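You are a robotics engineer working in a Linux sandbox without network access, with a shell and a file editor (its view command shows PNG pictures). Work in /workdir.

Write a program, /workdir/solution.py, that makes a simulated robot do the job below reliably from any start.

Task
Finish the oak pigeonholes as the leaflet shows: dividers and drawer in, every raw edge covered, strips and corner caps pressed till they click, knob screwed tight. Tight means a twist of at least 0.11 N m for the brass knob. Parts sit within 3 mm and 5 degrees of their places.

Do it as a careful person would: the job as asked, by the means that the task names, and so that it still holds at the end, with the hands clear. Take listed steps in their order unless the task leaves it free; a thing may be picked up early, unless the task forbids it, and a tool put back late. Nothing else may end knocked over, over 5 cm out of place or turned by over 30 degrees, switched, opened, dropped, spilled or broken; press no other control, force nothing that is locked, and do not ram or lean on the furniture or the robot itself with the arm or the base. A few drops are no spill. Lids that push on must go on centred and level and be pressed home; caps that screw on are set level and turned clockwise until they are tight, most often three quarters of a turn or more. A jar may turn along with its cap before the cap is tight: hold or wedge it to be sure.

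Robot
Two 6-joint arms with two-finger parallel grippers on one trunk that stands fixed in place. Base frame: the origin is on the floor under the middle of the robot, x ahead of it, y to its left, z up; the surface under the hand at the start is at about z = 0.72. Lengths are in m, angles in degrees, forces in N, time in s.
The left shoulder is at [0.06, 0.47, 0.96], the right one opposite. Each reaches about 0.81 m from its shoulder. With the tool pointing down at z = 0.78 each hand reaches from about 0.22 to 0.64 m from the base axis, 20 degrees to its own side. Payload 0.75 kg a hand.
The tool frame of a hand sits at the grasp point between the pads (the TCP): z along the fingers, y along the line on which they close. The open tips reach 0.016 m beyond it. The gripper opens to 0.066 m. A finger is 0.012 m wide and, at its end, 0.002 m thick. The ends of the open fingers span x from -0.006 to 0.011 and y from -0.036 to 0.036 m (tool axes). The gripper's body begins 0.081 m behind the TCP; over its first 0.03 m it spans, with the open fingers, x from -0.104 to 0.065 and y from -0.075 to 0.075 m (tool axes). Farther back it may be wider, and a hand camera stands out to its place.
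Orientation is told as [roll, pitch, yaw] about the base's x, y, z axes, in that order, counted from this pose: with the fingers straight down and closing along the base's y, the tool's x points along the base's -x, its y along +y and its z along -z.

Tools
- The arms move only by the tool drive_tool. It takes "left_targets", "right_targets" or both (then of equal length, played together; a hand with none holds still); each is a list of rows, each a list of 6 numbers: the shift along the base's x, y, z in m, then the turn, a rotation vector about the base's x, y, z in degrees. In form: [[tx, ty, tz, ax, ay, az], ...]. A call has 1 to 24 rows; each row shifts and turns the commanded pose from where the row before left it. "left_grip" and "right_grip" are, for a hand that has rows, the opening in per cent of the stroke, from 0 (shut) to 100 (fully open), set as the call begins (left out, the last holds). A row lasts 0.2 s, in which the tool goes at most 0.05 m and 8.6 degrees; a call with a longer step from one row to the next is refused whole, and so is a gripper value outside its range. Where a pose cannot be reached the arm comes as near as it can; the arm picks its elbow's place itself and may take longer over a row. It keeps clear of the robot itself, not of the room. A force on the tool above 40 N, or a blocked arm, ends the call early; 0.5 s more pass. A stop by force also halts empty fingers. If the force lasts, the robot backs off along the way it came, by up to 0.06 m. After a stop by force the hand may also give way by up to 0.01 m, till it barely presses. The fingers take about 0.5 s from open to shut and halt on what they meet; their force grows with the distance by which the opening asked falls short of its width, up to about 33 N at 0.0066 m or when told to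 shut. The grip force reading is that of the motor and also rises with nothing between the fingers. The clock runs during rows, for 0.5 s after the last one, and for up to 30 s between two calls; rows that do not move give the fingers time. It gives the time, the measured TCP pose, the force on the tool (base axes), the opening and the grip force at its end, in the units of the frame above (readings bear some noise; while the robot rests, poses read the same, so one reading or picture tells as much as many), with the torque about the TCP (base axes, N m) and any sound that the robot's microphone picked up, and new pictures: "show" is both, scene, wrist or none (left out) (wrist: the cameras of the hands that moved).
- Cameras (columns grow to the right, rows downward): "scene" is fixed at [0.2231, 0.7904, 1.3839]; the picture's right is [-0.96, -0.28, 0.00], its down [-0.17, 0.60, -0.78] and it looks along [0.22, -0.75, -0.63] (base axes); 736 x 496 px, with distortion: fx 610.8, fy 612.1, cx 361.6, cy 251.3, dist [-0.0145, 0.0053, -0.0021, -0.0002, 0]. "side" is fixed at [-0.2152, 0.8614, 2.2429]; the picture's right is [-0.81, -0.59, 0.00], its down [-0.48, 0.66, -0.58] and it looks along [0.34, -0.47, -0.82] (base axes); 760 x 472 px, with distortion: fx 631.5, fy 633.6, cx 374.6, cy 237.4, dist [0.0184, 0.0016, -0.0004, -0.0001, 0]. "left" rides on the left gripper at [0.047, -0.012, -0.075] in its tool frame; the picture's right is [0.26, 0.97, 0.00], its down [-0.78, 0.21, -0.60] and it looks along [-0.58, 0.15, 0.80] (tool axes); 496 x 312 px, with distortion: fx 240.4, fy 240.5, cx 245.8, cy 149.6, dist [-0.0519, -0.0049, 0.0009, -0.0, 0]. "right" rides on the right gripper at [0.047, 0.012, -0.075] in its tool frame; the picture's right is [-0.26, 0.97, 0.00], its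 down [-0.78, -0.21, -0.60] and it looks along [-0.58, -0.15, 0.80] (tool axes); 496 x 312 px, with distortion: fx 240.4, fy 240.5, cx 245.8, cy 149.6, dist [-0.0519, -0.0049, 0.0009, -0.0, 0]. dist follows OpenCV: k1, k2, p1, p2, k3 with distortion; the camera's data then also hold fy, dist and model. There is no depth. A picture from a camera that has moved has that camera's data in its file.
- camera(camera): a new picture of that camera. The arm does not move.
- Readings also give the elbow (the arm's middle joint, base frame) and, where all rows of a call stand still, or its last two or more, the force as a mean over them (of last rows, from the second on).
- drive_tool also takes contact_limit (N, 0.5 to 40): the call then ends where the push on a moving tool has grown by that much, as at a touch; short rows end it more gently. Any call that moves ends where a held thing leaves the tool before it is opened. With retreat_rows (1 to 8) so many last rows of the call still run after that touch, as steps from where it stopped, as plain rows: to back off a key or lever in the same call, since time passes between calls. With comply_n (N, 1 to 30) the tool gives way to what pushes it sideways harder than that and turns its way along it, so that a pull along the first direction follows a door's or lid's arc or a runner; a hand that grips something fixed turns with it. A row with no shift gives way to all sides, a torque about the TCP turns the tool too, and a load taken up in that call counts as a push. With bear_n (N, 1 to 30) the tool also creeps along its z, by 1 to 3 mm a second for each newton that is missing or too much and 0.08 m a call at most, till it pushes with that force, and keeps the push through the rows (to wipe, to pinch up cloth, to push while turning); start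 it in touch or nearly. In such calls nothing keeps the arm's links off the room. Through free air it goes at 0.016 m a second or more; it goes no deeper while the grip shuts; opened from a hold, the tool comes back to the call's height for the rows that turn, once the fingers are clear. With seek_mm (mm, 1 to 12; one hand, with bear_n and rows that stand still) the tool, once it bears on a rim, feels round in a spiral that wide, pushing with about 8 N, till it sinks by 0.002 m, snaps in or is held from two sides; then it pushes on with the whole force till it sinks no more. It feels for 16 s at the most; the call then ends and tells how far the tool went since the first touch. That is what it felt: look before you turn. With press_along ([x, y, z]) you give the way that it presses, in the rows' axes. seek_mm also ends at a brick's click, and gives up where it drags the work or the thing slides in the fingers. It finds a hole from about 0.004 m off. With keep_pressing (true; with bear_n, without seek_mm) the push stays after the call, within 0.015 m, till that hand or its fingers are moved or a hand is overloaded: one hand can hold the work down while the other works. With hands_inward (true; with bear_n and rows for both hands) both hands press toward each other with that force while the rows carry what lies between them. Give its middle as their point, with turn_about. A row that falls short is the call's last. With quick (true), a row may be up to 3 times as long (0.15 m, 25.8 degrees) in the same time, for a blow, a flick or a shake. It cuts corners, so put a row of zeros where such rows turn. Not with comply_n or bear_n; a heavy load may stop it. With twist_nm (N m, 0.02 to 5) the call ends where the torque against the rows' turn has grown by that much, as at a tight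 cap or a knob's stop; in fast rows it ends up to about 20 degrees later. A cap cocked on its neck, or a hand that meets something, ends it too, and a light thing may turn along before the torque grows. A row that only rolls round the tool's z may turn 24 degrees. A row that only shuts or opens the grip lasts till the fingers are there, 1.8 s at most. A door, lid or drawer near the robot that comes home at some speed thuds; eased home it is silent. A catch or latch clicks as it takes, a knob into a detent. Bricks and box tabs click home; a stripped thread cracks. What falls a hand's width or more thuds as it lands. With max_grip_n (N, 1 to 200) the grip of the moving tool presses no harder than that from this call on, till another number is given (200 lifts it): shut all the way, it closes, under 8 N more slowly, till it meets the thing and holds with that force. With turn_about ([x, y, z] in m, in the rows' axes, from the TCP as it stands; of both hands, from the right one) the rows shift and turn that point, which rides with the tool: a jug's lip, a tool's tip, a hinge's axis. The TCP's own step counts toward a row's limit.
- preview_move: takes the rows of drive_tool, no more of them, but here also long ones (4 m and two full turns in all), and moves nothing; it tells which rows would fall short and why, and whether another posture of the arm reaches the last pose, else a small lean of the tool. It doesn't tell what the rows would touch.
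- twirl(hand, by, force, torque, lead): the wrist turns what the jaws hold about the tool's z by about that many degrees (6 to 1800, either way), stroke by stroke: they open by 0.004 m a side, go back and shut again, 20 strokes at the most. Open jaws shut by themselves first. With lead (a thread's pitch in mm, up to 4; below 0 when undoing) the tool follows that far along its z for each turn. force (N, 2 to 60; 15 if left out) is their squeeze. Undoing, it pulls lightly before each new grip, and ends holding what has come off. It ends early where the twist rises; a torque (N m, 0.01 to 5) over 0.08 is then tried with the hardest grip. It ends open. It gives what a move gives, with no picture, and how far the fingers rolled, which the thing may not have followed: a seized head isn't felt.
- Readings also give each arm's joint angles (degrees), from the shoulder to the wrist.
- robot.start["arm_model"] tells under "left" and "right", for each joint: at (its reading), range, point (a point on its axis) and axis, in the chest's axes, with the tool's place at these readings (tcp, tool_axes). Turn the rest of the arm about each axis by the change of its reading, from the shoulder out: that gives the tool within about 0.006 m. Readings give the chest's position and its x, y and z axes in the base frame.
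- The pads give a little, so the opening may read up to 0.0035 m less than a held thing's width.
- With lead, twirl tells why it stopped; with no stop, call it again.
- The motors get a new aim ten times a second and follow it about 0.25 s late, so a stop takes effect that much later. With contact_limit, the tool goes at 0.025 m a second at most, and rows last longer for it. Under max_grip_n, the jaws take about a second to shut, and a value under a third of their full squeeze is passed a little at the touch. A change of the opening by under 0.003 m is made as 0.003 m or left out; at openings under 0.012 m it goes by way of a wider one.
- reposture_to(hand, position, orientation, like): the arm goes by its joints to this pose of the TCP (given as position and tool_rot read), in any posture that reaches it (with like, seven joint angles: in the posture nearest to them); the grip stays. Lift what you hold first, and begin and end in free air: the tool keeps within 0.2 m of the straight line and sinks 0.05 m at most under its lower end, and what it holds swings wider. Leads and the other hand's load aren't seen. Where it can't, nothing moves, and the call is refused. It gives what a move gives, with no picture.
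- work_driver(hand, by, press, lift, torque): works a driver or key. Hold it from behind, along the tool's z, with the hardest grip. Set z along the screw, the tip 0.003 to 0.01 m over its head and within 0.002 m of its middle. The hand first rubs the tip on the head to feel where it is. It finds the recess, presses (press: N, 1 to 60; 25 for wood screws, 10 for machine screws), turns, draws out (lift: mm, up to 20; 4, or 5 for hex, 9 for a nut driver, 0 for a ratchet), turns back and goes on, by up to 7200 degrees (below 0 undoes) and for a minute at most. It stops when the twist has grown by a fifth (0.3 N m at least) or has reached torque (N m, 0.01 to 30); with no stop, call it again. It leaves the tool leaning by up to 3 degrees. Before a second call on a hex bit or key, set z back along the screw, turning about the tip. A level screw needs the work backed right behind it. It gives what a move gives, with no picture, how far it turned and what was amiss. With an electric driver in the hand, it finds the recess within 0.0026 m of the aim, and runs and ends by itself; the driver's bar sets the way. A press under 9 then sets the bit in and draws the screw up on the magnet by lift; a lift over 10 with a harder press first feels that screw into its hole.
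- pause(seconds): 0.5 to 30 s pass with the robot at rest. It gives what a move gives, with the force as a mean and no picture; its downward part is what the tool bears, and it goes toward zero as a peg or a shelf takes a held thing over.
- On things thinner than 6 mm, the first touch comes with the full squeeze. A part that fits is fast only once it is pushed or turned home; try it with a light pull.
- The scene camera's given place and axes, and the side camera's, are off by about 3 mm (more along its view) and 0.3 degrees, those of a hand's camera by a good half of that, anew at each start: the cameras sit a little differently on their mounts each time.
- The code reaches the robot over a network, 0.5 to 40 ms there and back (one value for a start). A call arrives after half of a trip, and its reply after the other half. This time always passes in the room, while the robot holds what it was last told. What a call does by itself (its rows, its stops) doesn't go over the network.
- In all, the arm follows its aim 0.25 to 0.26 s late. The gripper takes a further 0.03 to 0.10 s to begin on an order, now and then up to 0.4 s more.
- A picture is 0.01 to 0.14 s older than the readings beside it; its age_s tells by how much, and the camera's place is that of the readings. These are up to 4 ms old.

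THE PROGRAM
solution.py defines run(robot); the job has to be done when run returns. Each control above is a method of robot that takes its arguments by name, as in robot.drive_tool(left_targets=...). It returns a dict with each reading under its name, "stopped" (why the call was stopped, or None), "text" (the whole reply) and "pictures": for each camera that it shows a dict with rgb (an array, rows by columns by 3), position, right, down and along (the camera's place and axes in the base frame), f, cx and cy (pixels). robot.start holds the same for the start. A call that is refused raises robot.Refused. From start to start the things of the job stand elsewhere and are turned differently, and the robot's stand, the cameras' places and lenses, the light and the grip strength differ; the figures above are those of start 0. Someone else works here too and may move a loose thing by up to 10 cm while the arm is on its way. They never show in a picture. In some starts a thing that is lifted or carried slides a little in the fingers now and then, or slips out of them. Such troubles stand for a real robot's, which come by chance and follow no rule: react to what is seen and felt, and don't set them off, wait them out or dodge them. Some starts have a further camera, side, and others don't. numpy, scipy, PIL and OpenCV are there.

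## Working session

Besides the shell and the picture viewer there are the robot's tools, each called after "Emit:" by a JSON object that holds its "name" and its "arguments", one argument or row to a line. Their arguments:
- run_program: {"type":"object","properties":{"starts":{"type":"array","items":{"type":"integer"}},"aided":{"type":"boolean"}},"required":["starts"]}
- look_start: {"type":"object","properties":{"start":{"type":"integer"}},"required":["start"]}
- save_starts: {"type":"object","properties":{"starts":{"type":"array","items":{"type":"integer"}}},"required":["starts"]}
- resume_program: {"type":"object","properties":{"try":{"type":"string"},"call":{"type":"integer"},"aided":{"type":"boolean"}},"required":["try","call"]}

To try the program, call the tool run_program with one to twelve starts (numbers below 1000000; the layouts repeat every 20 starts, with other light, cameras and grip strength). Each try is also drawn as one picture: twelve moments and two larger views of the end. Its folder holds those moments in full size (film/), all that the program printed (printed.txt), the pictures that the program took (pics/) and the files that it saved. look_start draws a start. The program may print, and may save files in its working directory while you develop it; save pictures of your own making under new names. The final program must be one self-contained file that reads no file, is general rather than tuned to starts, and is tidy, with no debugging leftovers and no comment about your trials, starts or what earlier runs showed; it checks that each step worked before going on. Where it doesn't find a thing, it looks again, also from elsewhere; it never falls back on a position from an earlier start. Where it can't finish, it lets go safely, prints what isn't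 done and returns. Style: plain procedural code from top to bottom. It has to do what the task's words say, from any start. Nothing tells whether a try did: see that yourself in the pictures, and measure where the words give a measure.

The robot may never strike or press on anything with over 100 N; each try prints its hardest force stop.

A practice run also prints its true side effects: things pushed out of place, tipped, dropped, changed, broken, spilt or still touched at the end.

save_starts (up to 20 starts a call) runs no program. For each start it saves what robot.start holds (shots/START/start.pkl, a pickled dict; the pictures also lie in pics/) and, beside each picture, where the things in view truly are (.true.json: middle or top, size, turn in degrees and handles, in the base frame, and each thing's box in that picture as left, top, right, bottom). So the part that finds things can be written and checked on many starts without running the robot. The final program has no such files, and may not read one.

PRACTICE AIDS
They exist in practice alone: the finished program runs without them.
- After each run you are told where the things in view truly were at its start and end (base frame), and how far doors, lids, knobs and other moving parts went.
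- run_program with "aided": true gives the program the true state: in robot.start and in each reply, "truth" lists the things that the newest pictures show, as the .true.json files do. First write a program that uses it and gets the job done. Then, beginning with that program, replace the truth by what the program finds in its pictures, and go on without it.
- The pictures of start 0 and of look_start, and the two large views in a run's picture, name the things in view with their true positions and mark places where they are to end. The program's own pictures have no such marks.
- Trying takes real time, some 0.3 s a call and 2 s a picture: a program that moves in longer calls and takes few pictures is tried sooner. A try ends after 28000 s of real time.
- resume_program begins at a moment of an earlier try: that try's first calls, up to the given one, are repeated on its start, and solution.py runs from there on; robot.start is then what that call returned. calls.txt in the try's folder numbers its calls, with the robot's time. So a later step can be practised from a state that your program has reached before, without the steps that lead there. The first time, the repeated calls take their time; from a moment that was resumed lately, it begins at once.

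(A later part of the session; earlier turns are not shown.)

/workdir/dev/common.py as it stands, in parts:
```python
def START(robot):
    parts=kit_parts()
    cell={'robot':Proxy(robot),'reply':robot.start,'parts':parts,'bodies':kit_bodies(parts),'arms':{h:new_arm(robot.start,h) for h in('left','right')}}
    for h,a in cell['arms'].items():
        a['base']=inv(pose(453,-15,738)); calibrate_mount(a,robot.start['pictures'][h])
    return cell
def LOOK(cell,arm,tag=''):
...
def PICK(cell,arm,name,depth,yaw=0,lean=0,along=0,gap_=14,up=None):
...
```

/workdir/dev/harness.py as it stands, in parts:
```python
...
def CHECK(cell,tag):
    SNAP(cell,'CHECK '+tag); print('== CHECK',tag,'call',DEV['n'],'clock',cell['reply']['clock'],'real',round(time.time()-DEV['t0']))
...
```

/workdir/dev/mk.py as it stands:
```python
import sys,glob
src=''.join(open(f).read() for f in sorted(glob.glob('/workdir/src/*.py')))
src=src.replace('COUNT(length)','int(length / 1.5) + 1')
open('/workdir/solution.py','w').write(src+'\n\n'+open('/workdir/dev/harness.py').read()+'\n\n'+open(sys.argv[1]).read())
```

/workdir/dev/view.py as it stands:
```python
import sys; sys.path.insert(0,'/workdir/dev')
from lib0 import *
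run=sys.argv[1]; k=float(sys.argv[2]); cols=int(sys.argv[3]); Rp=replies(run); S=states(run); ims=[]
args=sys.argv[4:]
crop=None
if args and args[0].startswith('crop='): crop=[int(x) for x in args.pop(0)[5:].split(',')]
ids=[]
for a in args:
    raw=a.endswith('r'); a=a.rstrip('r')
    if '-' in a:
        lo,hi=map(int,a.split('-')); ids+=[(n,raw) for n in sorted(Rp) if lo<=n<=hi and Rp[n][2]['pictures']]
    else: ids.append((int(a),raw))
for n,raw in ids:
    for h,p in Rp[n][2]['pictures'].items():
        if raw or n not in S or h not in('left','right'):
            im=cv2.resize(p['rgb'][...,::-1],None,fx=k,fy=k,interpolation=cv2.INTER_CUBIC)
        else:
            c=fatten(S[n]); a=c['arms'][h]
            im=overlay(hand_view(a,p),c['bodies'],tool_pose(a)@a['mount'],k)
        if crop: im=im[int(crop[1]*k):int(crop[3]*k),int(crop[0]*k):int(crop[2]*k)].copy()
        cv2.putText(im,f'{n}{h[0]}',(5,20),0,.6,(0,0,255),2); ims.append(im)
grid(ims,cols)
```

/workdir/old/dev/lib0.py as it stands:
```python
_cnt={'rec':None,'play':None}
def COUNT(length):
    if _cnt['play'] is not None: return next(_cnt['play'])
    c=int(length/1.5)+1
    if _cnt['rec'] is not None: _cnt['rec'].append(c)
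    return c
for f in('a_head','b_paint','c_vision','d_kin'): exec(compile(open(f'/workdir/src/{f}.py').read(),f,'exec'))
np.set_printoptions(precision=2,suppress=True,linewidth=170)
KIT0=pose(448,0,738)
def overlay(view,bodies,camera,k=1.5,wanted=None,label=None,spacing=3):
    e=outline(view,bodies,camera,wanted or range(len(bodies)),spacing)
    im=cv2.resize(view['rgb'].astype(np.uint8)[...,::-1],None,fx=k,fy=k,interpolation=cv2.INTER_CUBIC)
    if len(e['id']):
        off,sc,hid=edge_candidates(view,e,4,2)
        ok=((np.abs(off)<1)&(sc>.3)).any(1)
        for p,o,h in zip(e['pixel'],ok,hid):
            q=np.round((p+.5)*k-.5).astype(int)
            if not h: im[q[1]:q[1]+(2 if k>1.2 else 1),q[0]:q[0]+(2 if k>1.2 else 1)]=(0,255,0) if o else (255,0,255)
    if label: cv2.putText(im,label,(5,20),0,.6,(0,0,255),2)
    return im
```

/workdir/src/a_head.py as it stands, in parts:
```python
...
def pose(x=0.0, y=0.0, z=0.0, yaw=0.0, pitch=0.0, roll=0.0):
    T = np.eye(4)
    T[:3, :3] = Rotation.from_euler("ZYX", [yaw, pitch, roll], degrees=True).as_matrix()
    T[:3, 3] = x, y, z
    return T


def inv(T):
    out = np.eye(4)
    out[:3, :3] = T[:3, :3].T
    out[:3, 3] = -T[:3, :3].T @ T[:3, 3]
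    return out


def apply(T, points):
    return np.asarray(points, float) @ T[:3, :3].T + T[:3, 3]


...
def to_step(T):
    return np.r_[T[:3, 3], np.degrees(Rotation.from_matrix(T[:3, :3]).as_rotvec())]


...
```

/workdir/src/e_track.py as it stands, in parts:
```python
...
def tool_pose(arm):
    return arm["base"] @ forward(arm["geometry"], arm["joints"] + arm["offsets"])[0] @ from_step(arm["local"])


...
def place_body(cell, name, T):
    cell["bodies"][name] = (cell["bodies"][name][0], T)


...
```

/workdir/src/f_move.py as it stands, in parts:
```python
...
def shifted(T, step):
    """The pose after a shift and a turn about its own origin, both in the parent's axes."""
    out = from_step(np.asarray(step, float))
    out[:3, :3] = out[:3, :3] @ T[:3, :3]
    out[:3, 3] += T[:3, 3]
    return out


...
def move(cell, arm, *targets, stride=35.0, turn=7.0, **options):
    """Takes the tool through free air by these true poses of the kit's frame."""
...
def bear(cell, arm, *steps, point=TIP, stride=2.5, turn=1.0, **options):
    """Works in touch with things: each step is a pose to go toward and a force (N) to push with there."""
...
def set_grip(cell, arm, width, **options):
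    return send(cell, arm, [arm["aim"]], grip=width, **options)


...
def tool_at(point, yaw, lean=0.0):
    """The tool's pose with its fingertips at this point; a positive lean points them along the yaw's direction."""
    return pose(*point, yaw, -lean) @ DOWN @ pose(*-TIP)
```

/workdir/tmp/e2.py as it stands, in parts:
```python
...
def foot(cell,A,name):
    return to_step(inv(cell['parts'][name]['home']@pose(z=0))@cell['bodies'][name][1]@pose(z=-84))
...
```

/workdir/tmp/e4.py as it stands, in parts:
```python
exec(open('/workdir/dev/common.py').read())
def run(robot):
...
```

Emit:
{"name": "resume_program", "arguments": {
  "try": "009_start3",
  "call": 23
}}

```text
start 3: the program ran to its end; ended at 144 s after 68 calls; force stops 0; side effects: ph upright0 is still touched; picture: runs/013_start3/film.png
truly, at the start (base frame, m): upright divider middle [0.503, 0.375, 0.768], turned -90.0 degrees; upright divider middle [0.503, 0.325, 0.768], turned -90.0 degrees; short divider middle [0.558, 0.275, 0.768], turned 0.0 degrees; short divider middle [0.448, 0.275, 0.768], turned 0.0 degrees; short divider middle [0.558, 0.225, 0.768], turned 0.0 degrees; little drawer middle [0.443, 0.21, 0.784], turned 0.0 degrees; corner cap middle [0.338, 0.375, 0.739], turned -90.0 degrees; corner cap middle [0.338, 0.333, 0.739], turned -90.0 degrees; corner cap middle [0.338, 0.291, 0.739], turned -90.0 degrees; corner cap middle [0.338, 0.249, 0.739], turned -90.0 degrees; long edge strip middle [0.448, -0.22, 0.747], turned 0.0 degrees; medium edge strip middle [0.398, -0.298, 0.747], turned -90.0 degrees; medium edge strip middle [0.398, -0.376, 0.747], turned -90.0 degrees; long edge strip middle [0.448, -0.259, 0.747], turned 0.0 degrees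; medium edge strip middle [0.398, -0.337, 0.747], turned -90.0 degrees; medium edge strip middle [0.398, -0.415, 0.747], turned -90.0 degrees
truly, at the end (base frame, m): upright divider middle [0.453, 0.033, 0.89], turned -90.0 degrees; upright divider middle [0.503, 0.325, 0.768], turned -90.0 degrees; short divider middle [0.558, 0.275, 0.768], turned 0.0 degrees; short divider middle [0.448, 0.275, 0.768], turned 0.0 degrees; short divider middle [0.558, 0.225, 0.768], turned 0.0 degrees; little drawer middle [0.443, 0.21, 0.784], turned 0.0 degrees; corner cap middle [0.338, 0.375, 0.739], turned -90.0 degrees; corner cap middle [0.338, 0.333, 0.739], turned -90.0 degrees; corner cap middle [0.338, 0.291, 0.739], turned -90.0 degrees; corner cap middle [0.338, 0.249, 0.739], turned -90.0 degrees; long edge strip middle [0.448, -0.22, 0.747], turned 0.0 degrees; medium edge strip middle [0.398, -0.298, 0.747], turned -90.0 degrees; medium edge strip middle [0.398, -0.376, 0.747], turned -90.0 degrees; long edge strip middle [0.448, -0.259, 0.747], turned 0.0 degrees; medium edge strip middle [0.398, -0.337, 0.747], turned -90.0 degrees; medium edge strip middle [0.398, -0.415, 0.747], turned -90.0 degrees
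0.31] 98.5
>> side lead [-0.24  0.1  -4.35] trail [-0.24 -0.06 -3.59] [-14.22  -0.22  -0.08] 100.3
>> level lead [-0.23  1.64 -6.55] trail [-0.23  2.73 -6.89] [-0.1   0.1   0.32] 103.8
   68 hand right [-0.15  0.03 -0.06 -0.02  0.04 -0.01] 0.82 614
>> out lead [ 0.56 -0.92 20.89] trail [ 0.55 -0.03 20.54] [-0.01  0.11  0.27] 106.8
--- trial 4 1 1 0.32770259382044176 -0.09080086363083872
   70 move left [ 1.08 -0.28  0.77  0.04 -0.1   0.31] None
   71 hand left [-0.05  0.17  0.09 -0.01 -0.04 -0.03] 0.91 565
   in hand [-0.   -0.09  0.06  0.16  0.01 -0.16] 0.61 154 [0.24 0.35 0.25 0.61 0.21 0.2 ]
   72 hand right [ 0.04 -0.09  0.02 -0.02 -0.01  0.01] 0.8 630
   73 move left [ 0.53  0.27  1.3  -0.11 -0.1  -0.12] None
>> hover lead [-0.03 -3.16  7.48] trail [ 0.08 -2.75 13.87] [-14.1    1.9    0.11] 112.3
>> down lead [-1.13 -3.24 -3.1 ] trail [-1.02 -3.09  3.32] [-13.9    1.91   0.19] 114.1
>> end lead [ 0.66 -2.74 -4.53] trail [ 0.76 -2.34  1.89] [-13.8    1.91   0.11] 115.4
>> trail lead [ 0.84 -3.48 -4.42] trail [ 0.84 -3.78 -4.03] [-13.9    0.11   0.1 ] 117.0
>> side lead [ 0.45 -0.92 -4.82] trail [ 0.45 -0.5  -5.23] [-14.37  -0.11  -0.14] 118.7
>> level lead [-0.62  2.78 -8.26] trail [-0.6   1.03 -6.96] [0.06 0.39 0.52] 122.3
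   79 hand right [-0.21  0.02 -0.01 -0.02  0.04 -0.01] 0.81 609
>> out lead [-0.65  0.15 18.84] trail [-0.64 -0.36 19.8 ] [0.05 0.29 0.15] 125.6
--- trial 5 -1 1 0.049593687673059494 -0.47244088675693163
   81 move left [-0.53 -1.47 -1.29  0.05 -0.25  0.24] None
   82 hand left [-0.36  0.03 -0.06  0.03  0.05 -0.02] 0.9 569
   in hand [-0.01  0.04  0.04 -0.1  -0.1   0.02] 0.62 157 [0.23 0.34 0.24 0.6  0.2  0.2 ]
   83 hand right [-0.   -0.03  0.06  0.05 -0.02 -0.01] 0.81 627
   84 move left [-0.4  -1.07  1.7  -0.07  0.06 -0.13] None
>> hover lead [ 0.55 -4.42  7.8 ] trail [ 0.44 -4.84 14.33] [-14.07  -1.92  -0.36] 130.8
>> down lead [ 0.87 -3.39 -2.48] trail [ 0.77 -3.74  3.74] [-14.07  -1.83  -0.33] 132.5
>> end lead [-1.06 -3.3  -3.01] trail [-1.18 -2.53  3.83] [-13.95  -2.05  -0.02] 133.9
>> trail lead [-1.27 -2.5  -2.61] trail [-1.27 -1.9  -3.09] [-14.07   0.12   0.19] 135.5
>> side lead [-0.79 -0.13 -4.89] trail [-0.79  0.05 -5.99] [-14.18   0.32   0.09] 137.3
>> level lead [-0.44  1.37 -6.86] trail [-0.44  2.41 -7.55] [-0.03  0.2   0.31] 140.8
   90 hand right [-0.08  0.03 -0.07  0.01  0.02 -0.01] 0.81 605
>> out lead [ 0.37  0.13 19.63] trail [ 0.37  0.31 18.62] [0.06 0.3  0.05] 144.1
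== CHECK end call 91 clock 144.1 real 301
```

```bash
cd /workdir; grep ">>\|in hand\|trial\|\*" runs/013_start3/printed.txt | cut -c1-130 | head -38; python3 dev/view.py 013 1.5 2 35 46 57 79
```

```text
--- trial 0 1 1 0 0
   in hand [-0.22 -0.01  0.16  0.01 -0.13  0.05] 0.62 157 [0.23 0.34 0.24 0.59 0.21 0.19]
>> hover lead [-0.78 -2.5   3.96] trail [-0.66 -2.72 10.98] [-14.04   2.07   0.32] 39.2
>> down lead [-0.58 -3.   -1.06] trail [-0.48 -3.12  5.24] [-14.22   1.86   0.27] 40.6
>> end lead [ 2.69 -0.23 -2.69] trail [ 2.8  -0.34  3.66] [-13.83   1.87   0.26] 41.9
>> trail lead [ 3.19 -0.38 -3.41] trail [ 3.19 -0.71 -3.75] [-13.72  -0.11   0.09] 43.5
>> side lead [ 1.91  0.2  -2.82] trail [ 1.91  1.75 -3.6 ] [-14.01  -0.18  -0.49] 45.2
>> level lead [ 1.32  3.4  -4.45] trail [ 1.32  3.06 -3.76] [0.2  0.21 0.1 ] 48.8
>> out lead [ 0.6   0.9  21.16] trail [ 0.6   0.75 21.87] [0.3  0.21 0.04] 52.1
--- trial 1 -1 1 0.011821624700256717 0.4504636963259353
   in hand [ 0.09  0.01  0.08 -0.51  1.44 -0.01] 0.63 155 [0.24 0.34 0.23 0.61 0.2  0.19]
>> hover lead [ 1.82 -1.33  6.36] trail [ 1.72 -1.84 12.66] [-14.11  -1.84  -0.38] 57.3
>> down lead [ 0.5  -3.38 -2.19] trail [ 0.38 -2.71  4.73] [-13.99  -2.07  -0.05] 58.9
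>> end lead [-0.41 -2.33 -3.88] trail [-0.55 -2.13  3.34] [-13.8   -2.14  -0.2 ] 60.2
>> trail lead [-0.95 -2.84 -3.02] trail [-0.95 -1.63 -2.77] [-14.12  -0.12   0.35] 62.0
>> side lead [-0.99 -0.46 -4.48] trail [-0.99  0.18 -4.56] [-14.03   0.     0.19] 63.7
>> level lead [-0.67  1.43 -6.52] trail [-0.68  3.   -7.17] [0.18 0.19 0.46] 67.3
>> out lead [-0.64 -0.64 19.81] trail [-0.64 -0.34 19.17] [0.18 0.19 0.09] 70.5
--- trial 2 1 1 -0.35584038728036627 0.44864944713724386
   in hand [ 0.01  0.07  0.06 -0.08 -0.23 -0.24] 0.59 149 [0.24 0.34 0.25 0.61 0.21 0.2 ]
>> hover lead [-1.78 -3.34  7.67] trail [-1.69 -2.51 13.31] [-14.02   1.7   -0.04] 76.0
>> down lead [-1.95 -2.77 -2.72] trail [-1.81 -3.4   4.63] [-13.95   2.15   0.45] 77.8
>> end lead [ 1.28 -0.49 -3.65] trail [ 1.43 -0.36  4.03] [-13.67   2.28   0.23] 79.1
>> trail lead [ 2.81 -0.15 -4.27] trail [ 2.82 -1.57 -2.9 ] [-13.56   0.35   0.47] 80.7
>> side lead [ 1.68  0.42 -3.18] trail [ 1.68  0.36 -3.97] [-14.01  -0.23  -0.01] 82.4
>> level lead [-0.42  3.49 -6.87] trail [-0.41  1.22 -5.61] [0.01 0.38 0.67] 86.0
>> out lead [-0.67  1.06 18.25] trail [-0.66  0.72 19.8 ] [0.39 0.46 0.1 ] 89.3
--- trial 3 -1 1 -0.18816854798951455 -0.07667355102742435
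   in hand [-0.01  0.02  0.09  0.12 -0.05  0.01] 0.61 154 [0.23 0.34 0.24 0.6  0.2  0.2 ]
>> hover lead [ 0.22 -2.25  7.05] trail [ 0.13 -3.15 13.05] [-13.85  -1.74  -0.48] 94.1
>> down lead [ 1.05 -3.42 -1.97] trail [ 0.93 -3.83  4.77] [-14.12  -1.98  -0.37] 95.6
>> end lead [-1.32 -4.74 -2.53] trail [-1.44 -4.04  4.48] [-14.01  -2.1   -0.05] 97.0
>> trail lead [-1.23 -4.34 -2.51] trail [-1.24 -3.19 -1.82] [-14.22  -0.25   0.31] 98.5
>> side lead [-0.24  0.1  -4.35] trail [-0.24 -0.06 -3.59] [-14.22  -0.22  -0.08] 100.3
>> level lead [-0.23  1.64 -6.55] trail [-0.23  2.73 -6.89] [-0.1   0.1   0.32] 103.8
>> out lead [ 0.56 -0.92 20.89] trail [ 0.55 -0.03 20.54] [-0.01  0.11  0.27] 106.8
--- trial 4 1 1 0.32770259382044176 -0.09080086363083872
   in hand [-0.   -0.09  0.06  0.16  0.01 -0.16] 0.61 154 [0.24 0.35 0.25 0.61 0.21 0.2 ]
```

View /workdir/tmp/m.png

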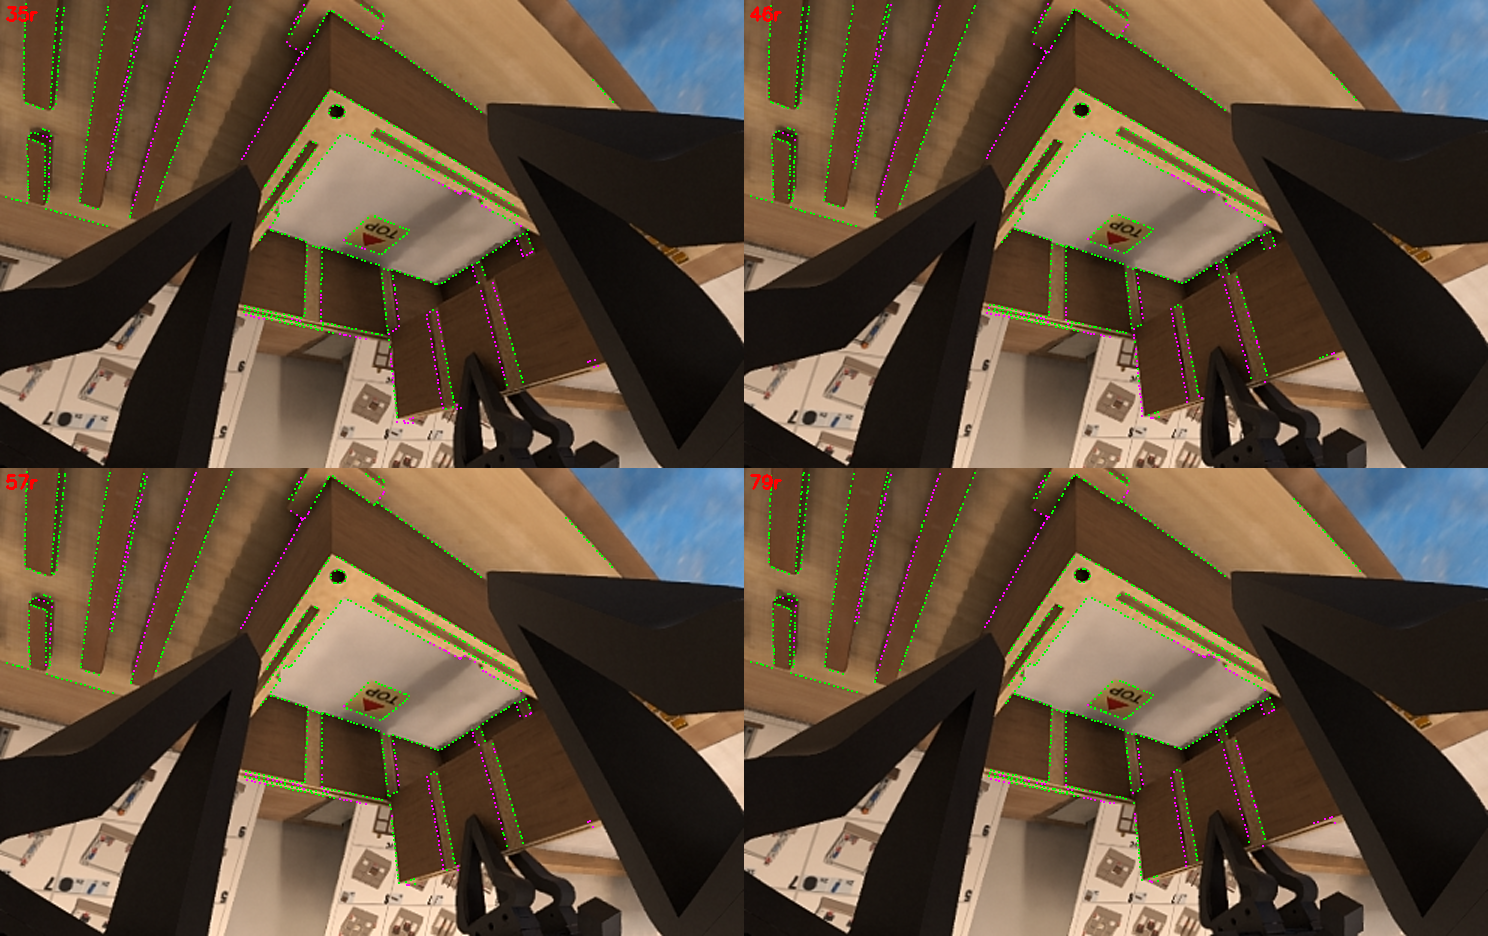

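```bash
cd /workdir
cat > tmp/e6.py <<'E'
exec(open('/workdir/dev/common.py').read())
def enter(cell,A,name,seat,foot,travel,sx,sy,r,p,ex=0,ey=0):
    corner=np.array([sx*foot[0],sy*foot[1],-foot[2]])
    def at(x,y,z,roll=0,pitch=0): return seat@pose(sx*x+ex,sy*y+ey,z+travel)@pose(*corner)@pose(0,0,0,0,sx*pitch,-sy*roll)@pose(*-corner)@inv(A['grasp'])
    def rep(t):
        P=inv(seat@pose(z=travel))@cell['bodies'][name][1]
        print('>>',t,'lead',apply(P,corner)-corner,'trail',apply(P,corner*[-1,1,1])-corner*[-1,1,1],to_step(P)[3:],cell['reply']['clock'])
    def F(x,y,z): return seat[:3,:3]@(sx*x,sy*y,z)
    pt=apply(A['grasp'],(0,0,-foot[2])); b=-1.3 if p else 0
    move(cell,A,at(b,-1.5,20,r,p)); LOOK(cell,A)
    move(cell,A,at(b,-1.5,6,r,p),stride=5); rep('hover')
    bear(cell,A,(at(b,-1.5,-1.5,r,p),F(0,0,-1)),point=pt); rep('down')
    if p:
        bear(cell,A,(at(1,-1.5,-1.5,r,p),F(.5,0,-1)),point=pt,stride=1); rep('end')
        bear(cell,A,(at(1,-1.5,-2,r,0),F(.5,0,-1.5)),point=pt,turn=.5); rep('trail')
    bear(cell,A,(at(0,1,-2.5,r,0),F(0,.8,-1.5)),point=pt,stride=1); rep('side')
    bear(cell,A,(at(0,.5,-4.5,0,0),F(0,.6,-1.5)),point=pt,turn=1.3); rep('level')
    return at,rep,pt
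def run(robot):
    cell=START(robot); L,R=cell['arms']['left'],cell['arms']['right']
    move(cell,R,tool_at((-80,-260,200),0)); LOOK(cell,R)
    move(cell,L,tool_at((-80,300,200),0)); LOOK(cell,L)
    rng=np.random.default_rng(1)
    for A,O,name,depth,yaw,lean,foot,travel,p,ways,obs in(
        (L,R,'near left cap',7,0,10,(0,3,18),8,0,[(1,1),(1,-1),(1,1)],tool_at((-150,40,120),70,30)),
        (R,L,'right wall strip',5,0,10,(81.5,2,14),6,2.5,[(1,-1),(-1,-1),(1,1)],tool_at((-130,-40,130),-70,30))):
        move(cell,O,tool_at((-80,260*(1 if O is L else -1),200),0))
        PICK(cell,A,name,depth,yaw,lean,up=160)
        H=cell['parts'][name]['home']
        for k,(sx,sy) in enumerate(ways):
            print('--- trial',name,k)
            at,rep,pt=enter(cell,A,name,H,foot,travel,sx,sy,20,p,*(rng.uniform(-.5,.5,2) if k else (0,0)))
            if k==0: move(cell,O,obs)
            LOOK(cell,O)
            if k==0: move(cell,O,shifted(obs,[-20,60*(1 if O is L else -1),20,0,0,0]))
            if k<2: bear(cell,A,(at(0,0,20),(0,0,0)),point=pt,stride=5); rep('out')
        CHECK(cell,'entered '+name)
        for f in(3,6,9,12,16,20,25):
            r=bear(cell,A,(at(0,0,-travel),(0,0,-f)),point=pt); rep(f'press {f} {r[A["hand"]+"_force"]}')
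        bear(cell,A,(at(0,0,-travel),(0,0,0)),point=pt); rep('relax'); LOOK(cell,O)
        set_grip(cell,A,30); A['held']=None; place_body(cell,name,H)
        move(cell,A,shifted(tool_pose(A),[0,0,50,0,0,0])); LOOK(cell,A)
    CHECK(cell,'end')
    move(cell,R,tool_at((-80,-260,200),0))
    for p,yaw,lean in(((-115,205,60),0,0),((-130,215,30),0,25),((-115,240,35),-90,35)):
        move(cell,L,tool_at((p[0],p[1],150),yaw,lean),grip=66); move(cell,L,tool_at(p,yaw,lean)); LOOK(cell,L)
E
python3 dev/mk.py tmp/e6.py
```

```text
(no output)
```

Emit:
{"name": "run_program", "arguments": {
  "starts": [3]
}}

```text
start 3: the program ran to its end; ended at 177 s after 120 calls; force stops 0; side effects: none; picture: runs/014_start3/film.png
truly, at the start (base frame, m): upright divider middle [0.503, 0.375, 0.768], turned -90.0 degrees; upright divider middle [0.503, 0.325, 0.768], turned -90.0 degrees; short divider middle [0.558, 0.275, 0.768], turned 0.0 degrees; short divider middle [0.448, 0.275, 0.768], turned 0.0 degrees; short divider middle [0.558, 0.225, 0.768], turned 0.0 degrees; little drawer middle [0.443, 0.21, 0.784], turned 0.0 degrees; corner cap middle [0.338, 0.375, 0.739], turned -90.0 degrees; corner cap middle [0.338, 0.333, 0.739], turned -90.0 degrees; corner cap middle [0.338, 0.291, 0.739], turned -90.0 degrees; corner cap middle [0.338, 0.249, 0.739], turned -90.0 degrees; long edge strip middle [0.448, -0.22, 0.747], turned 0.0 degrees; medium edge strip middle [0.398, -0.298, 0.747], turned -90.0 degrees; medium edge strip middle [0.398, -0.376, 0.747], turned -90.0 degrees; long edge strip middle [0.448, -0.259, 0.747], turned 0.0 degrees; medium edge strip middle [0.398, -0.337, 0.747], turned -90.0 degrees; medium edge strip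 middle [0.398, -0.415, 0.747], turned -90.0 degrees
truly, at the end (base frame, m): upright divider middle [0.503, 0.375, 0.768], turned -90.0 degrees; upright divider middle [0.503, 0.325, 0.768], turned -90.0 degrees; short divider middle [0.558, 0.275, 0.768], turned 0.0 degrees; short divider middle [0.448, 0.275, 0.768], turned 0.0 degrees; short divider middle [0.558, 0.225, 0.768], turned 0.0 degrees; little drawer middle [0.443, 0.21, 0.784], turned 0.0 degrees; corner cap middle [0.338, 0.375, 0.739], turned -90.0 degrees; corner cap middle [0.338, 0.333, 0.739], turned -90.0 degrees; corner cap middle [0.338, 0.291, 0.739], turned -90.0 degrees; corner cap middle [0.35, 0.127, 0.829], turned -90.0 degrees; long edge strip middle [0.448, -0.22, 0.747], turned 0.0 degrees; medium edge strip middle [0.398, -0.298, 0.747], turned -90.0 degrees; medium edge strip middle [0.398, -0.376, 0.747], turned -90.0 degrees; long edge strip middle [0.448, -0.259, 0.747], turned 0.0 degrees; medium edge strip middle [0.398, -0.337, 0.747], turned -90.0 degrees; medium edge strip middle [0.453, -0.158, 0.829], turned -90.0 degrees
0.98 475
   in hand [-0.05 -0.   -0.07  0.06 -0.44 -0.03] 0.9 45 [0.97 0.24 0.91 1.45 0.7  0.3 ]
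   92 move right [ 0.67 -0.03  0.12 -0.09  0.05 -0.06] None
>> hover lead [-0.33 -1.75  6.07] trail [-0.17 -1.57 13.31] [-20.09   2.53   0.39] 137.7
>> down lead [-0.91 -1.01 -3.23] trail [-0.71 -0.9   4.87] [-19.92   2.83   0.46] 139.2
>> end lead [ 0.34 -0.92 -3.37] trail [ 0.58 -1.    5.53] [-20.23   3.09   0.58] 140.6
>> trail lead [ 0.94 -0.65 -2.5 ] trail [ 0.95 -1.18 -1.66] [-19.85   0.26   0.23] 142.5
>> side lead [ 1.03 -0.74 -3.07] trail [ 1.03  0.28 -2.58] [-20.16   0.23  -0.32] 143.8
>> level lead [-0.09  0.81 -4.91] trail [-0.09  1.1  -4.28] [ 0.17  0.22 -0.1 ] 147.8
   98 hand left [-0.3   0.06  0.17 -0.06 -0.1   0.05] 0.93 537
== CHECK entered right wall strip call 98 clock 148.5 real 361
>> press 3 [0.0, 0.2, 6.7] lead [ 0.    0.68 -5.32] trail [ 0.01  0.92 -4.68] [ 0.28  0.22 -0.08] 149.7
>> press 6 [-0.1, -0.3, 9.5] lead [-0.2   0.21 -5.42] trail [-0.2  0.5 -4.8] [ 0.18  0.22 -0.1 ] 150.7
>> press 9 [0.8, 2.6, 13.5] lead [-0.1   0.11 -5.52] trail [-0.1  0.4 -4.9] [ 0.18  0.22 -0.1 ] 151.6
  * 102 drive_tool ['heard: snap']
>> press 12 [2.8, 3.7, 16.2] lead [ 0.34  0.58 -6.7 ] trail [ 0.34  0.5  -6.35] [0.38 0.12 0.03] 152.5
>> press 16 [0.5, 1.4, 18.5] lead [ 0.25  0.43 -6.8 ] trail [ 0.25  0.63 -6.46] [ 0.38  0.12 -0.07] 153.5
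>> press 20 [0.4, 1.0, 22.4] lead [ 0.24  0.39 -7.26] trail [ 0.25  0.62 -6.35] [ 0.28  0.32 -0.08] 154.4
>> press 25 [4.2, 3.8, 29.8] lead [ 0.25  0.51 -8.15] trail [ 0.25  0.8  -7.26] [ 0.18  0.31 -0.1 ] 155.3
>> relax lead [-0.01  0.73 -7.62] trail [-0.01  0.74 -7.02] [ 0.18  0.21 -0.  ] 156.3
   107 hand left [0.3  0.17 0.1  0.   0.03 0.01] 0.92 542
   109 move right [-0.51 -0.03  0.64 -0.03  0.25  0.03] None
   110 hand right [-0.28 -0.26  0.47 -0.02  0.    0.05] 0.88 645
== CHECK end call 110 clock 160.1 real 392
   111 move right [ 1.27 -0.16  0.48 -0.07 -0.13  0.02] None
   112 move left [ 0.3  -0.19  0.58  0.06 -0.01  0.29] None
   113 move left [ 1.49 -0.98 -0.7  -0.05 -0.02 -0.21] None
   114 hand left [ 0.19 -0.75  0.14 -0.14 -0.01  0.02] 0.96 283
   115 move left [ 0.54  0.39  0.34 -0.24  0.06 -0.01] None
   116 move left [-0.51  0.47  0.1   0.08  0.06  0.22] None
   117 hand left [-0.04 -0.6  -0.05 -0.03 -0.05  0.  ] 0.92 256
   118 move left [-2.18 -0.6  -0.04  0.19  0.05 -0.07] None
   119 move left [-0.52  0.39 -0.12  0.12 -0.06  0.05] None
   120 hand left [ 0.04 -0.21 -1.12  0.12  0.05 -0.01] 0.57 76
```

```bash
cd /workdir; grep ">>\|in hand\|trial\|\*\|^grip" runs/014_start3/printed.txt | cut -c1-125 | sed 's/trail \[[^]]*\] \[/[/' | head -75; python3 dev/view.py 014 1.5 2 114r 117r 120r 110
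```

```text
grip 14.4 29.2 [ 0.64 -0.5  -0.59  0.03  0.08 -0.23]
   in hand [-0.06  0.12  0.28  0.1   1.44 -0.05] 0.9 19 [0.5  0.37 0.84 1.43 1.27 0.89]
   in hand [-1.04 -0.1   1.43  0.1  -1.33 -0.04] 1.0 31 [0.34 0.35 0.7  1.39 0.96 0.83]
   in hand [-0.22 -0.03  0.58  0.2  -0.52 -0.19] 0.9 26 [0.39 0.45 0.75 1.4  1.04 0.86]
--- trial near left cap 0
   in hand [-0.44  0.17  0.97 -0.23 -0.92  0.23] 1.0 31 [0.32 0.38 0.68 1.38 0.95 0.82]
>> hover lead [ 0.03 -2.14  5.98] [-20.23  -0.15   0.3 ] 25.3
>> down lead [-0.29 -0.74 -3.08] [-19.74   0.11   0.03] 26.6
>> side lead [ 0.79 -0.36 -3.74] [-20.02  -0.19  -0.16] 28.0
>> level lead [ 1.75  0.7  -5.83] [-0.1   0.11  0.2 ] 31.9
>> out lead [ 0.36  0.15 18.78] [0.38 0.22 0.02] 39.0
--- trial near left cap 1
   in hand [-0.23  0.27  0.67  0.09  0.21 -0.01] 1.0 31 [0.35 0.37 0.7  1.38 1.09 0.85]
>> hover lead [1.08 1.95 6.45] [20.02  0.15  0.18] 43.0
>> down lead [ 0.36  2.09 -3.28] [20.03  0.14  0.2 ] 44.5
>> side lead [ 1.05  0.25 -3.59] [19.94  0.17  0.28] 45.9
>> level lead [ 1.39 -0.55 -3.79] [ 0.19 -0.07  0.06] 49.8
>> out lead [-0.44  1.2  19.49] [ 0.08  0.25 -0.11] 52.8
--- trial near left cap 2
   in hand [-0.1   0.14  0.18 -0.21 -0.79  0.18] 1.0 31 [0.32 0.37 0.69 1.38 0.96 0.82]
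>> hover lead [-0.26 -1.21  6.46] [-20.07   0.06  -0.23] 56.8
>> down lead [-1.52  0.65 -3.79] [-19.67   0.41   0.1 ] 58.4
>> side lead [-1.15  0.51 -3.87] [-19.77   0.27  -0.34] 59.7
>> level lead [ 0.75  3.43 -3.32] [0.29 0.17 0.32] 63.7
>> press 3 [-0.7, 3.2, 14.6] lead [ 1.89  2.65 -3.52] [ 0.09 -0.12  0.6 ] 66.0
>> press 6 [-0.5, 2.9, 17.3] lead [ 2.05  2.4  -3.52] [-0.01 -0.22  0.59] 67.0
  * 45 drive_tool ['heard: snap']
>> press 9 [5.1, -2.9, 7.0] lead [  2.26   1.06 -11.14] [-0.   -0.03  0.6 ] 67.9
>> press 12 [3.6, -2.6, 11.5] lead [  2.26   1.06 -11.24] [-0.   -0.03  0.6 ] 68.9
>> press 16 [5.7, -4.6, 18.6] lead [  2.2    1.16 -11.35] [-0.    0.07  0.59] 69.8
>> press 20 [5.1, -2.4, 21.4] lead [  2.19   1.17 -11.45] [0.   0.07 0.69] 70.8
>> press 25 [4.0, -3.4, 25.8] lead [  2.13   1.32 -11.45] [-0.1   0.17  0.88] 71.7
>> relax lead [  1.84   1.16 -11.54] [0.   0.17 0.69] 72.7
grip 14.8 28.7 [ 0.51 -0.15 -0.33  0.37 -0.28 -0.04]
   in hand [-0.    0.11  0.04  0.02 -0.13  0.01] 0.53 27 [0.97 0.29 0.91 1.39 0.66 0.36]
   in hand [-0.05 -0.15 -0.12 -0.09 -0.25 -0.02] 0.96 49 [0.97 0.25 0.9  1.38 0.66 0.31]
   in hand [-0.   -0.01 -0.   -0.05 -0.01  0.03] 0.94 48 [0.97 0.25 0.9  1.38 0.66 0.3 ]
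--- trial right wall strip 0
   in hand [ 0.    0.08  0.04 -0.07  0.01 -0.02] 1.0 51 [0.97 0.25 0.9  1.39 0.66 0.3 ]
>> hover lead [-0.35  0.33  6.59] [19.96  2.06 -0.45] 100.8
>> down lead [-1.94  1.21 -3.14] [20.    2.68 -0.35] 102.3
>> end lead [ 0.51  1.57 -3.66] [19.51  2.87  0.06] 103.7
>> trail lead [ 0.63  1.96 -3.66] [19.76  0.4  -0.03] 105.4
>> side lead [ 0.3   1.75 -3.07] [20.04 -0.    0.09] 106.8
>> level lead [-0.47 -0.29 -5.96] [-0.26  0.36  0.15] 110.7
>> out lead [ 0.02  0.03 19.11] [-0.23  0.19  0.12] 117.5
--- trial right wall strip 1
   in hand [-0.09  0.05  0.    0.04 -0.48  0.25] 0.88 28 [0.97 0.25 0.91 1.38 0.66 0.3 ]
>> hover lead [2.56 0.76 5.71] [19.97 -2.8   0.29] 121.2
>> down lead [-0.02  0.89 -3.48] [19.82 -2.16  0.43] 122.7
>> end lead [-0.65  1.06 -3.52] [19.78 -2.25 -0.07] 124.1
>> trail lead [-1.11  0.89 -2.69] [19.96  0.49 -0.17] 126.0
>> side lead [-1.01  0.88 -3.16] [20.27  0.48 -0.11] 127.3
>> level lead [-0.32 -0.44 -4.48] [0.08 0.39 0.15] 131.3
>> out lead [ 0.09  0.41 19.4 ] [-0.09  0.21  0.07] 134.0
--- trial right wall strip 2
   in hand [-0.05 -0.   -0.07  0.06 -0.44 -0.03] 0.9 45 [0.97 0.24 0.91 1.45 0.7  0.3 ]
>> hover lead [-0.33 -1.75  6.07] [-20.09   2.53   0.39] 137.7
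>> down lead [-0.91 -1.01 -3.23] [-19.92   2.83   0.46] 139.2
>> end lead [ 0.34 -0.92 -3.37] [-20.23   3.09   0.58] 140.6
>> trail lead [ 0.94 -0.65 -2.5 ] [-19.85   0.26   0.23] 142.5
>> side lead [ 1.03 -0.74 -3.07] [-20.16   0.23  -0.32] 143.8
>> level lead [-0.09  0.81 -4.91] [ 0.17  0.22 -0.1 ] 147.8
>> press 3 [0.0, 0.2, 6.7] lead [ 0.    0.68 -5.32] [ 0.28  0.22 -0.08] 149.7
>> press 6 [-0.1, -0.3, 9.5] lead [-0.2   0.21 -5.42] [ 0.18  0.22 -0.1 ] 150.7
>> press 9 [0.8, 2.6, 13.5] lead [-0.1   0.11 -5.52] [ 0.18  0.22 -0.1 ] 151.6
  * 102 drive_tool ['heard: snap']
>> press 12 [2.8, 3.7, 16.2] lead [ 0.34  0.58 -6.7 ] [0.38 0.12 0.03] 152.5
>> press 16 [0.5, 1.4, 18.5] lead [ 0.25  0.43 -6.8 ] [ 0.38  0.12 -0.07] 153.5
>> press 20 [0.4, 1.0, 22.4] lead [ 0.24  0.39 -7.26] [ 0.28  0.32 -0.08] 154.4
>> press 25 [4.2, 3.8, 29.8] lead [ 0.25  0.51 -8.15] [ 0.18  0.31 -0.1 ] 155.3
>> relax lead [-0.01  0.73 -7.62] [ 0.18  0.21 -0.  ] 156.3
```

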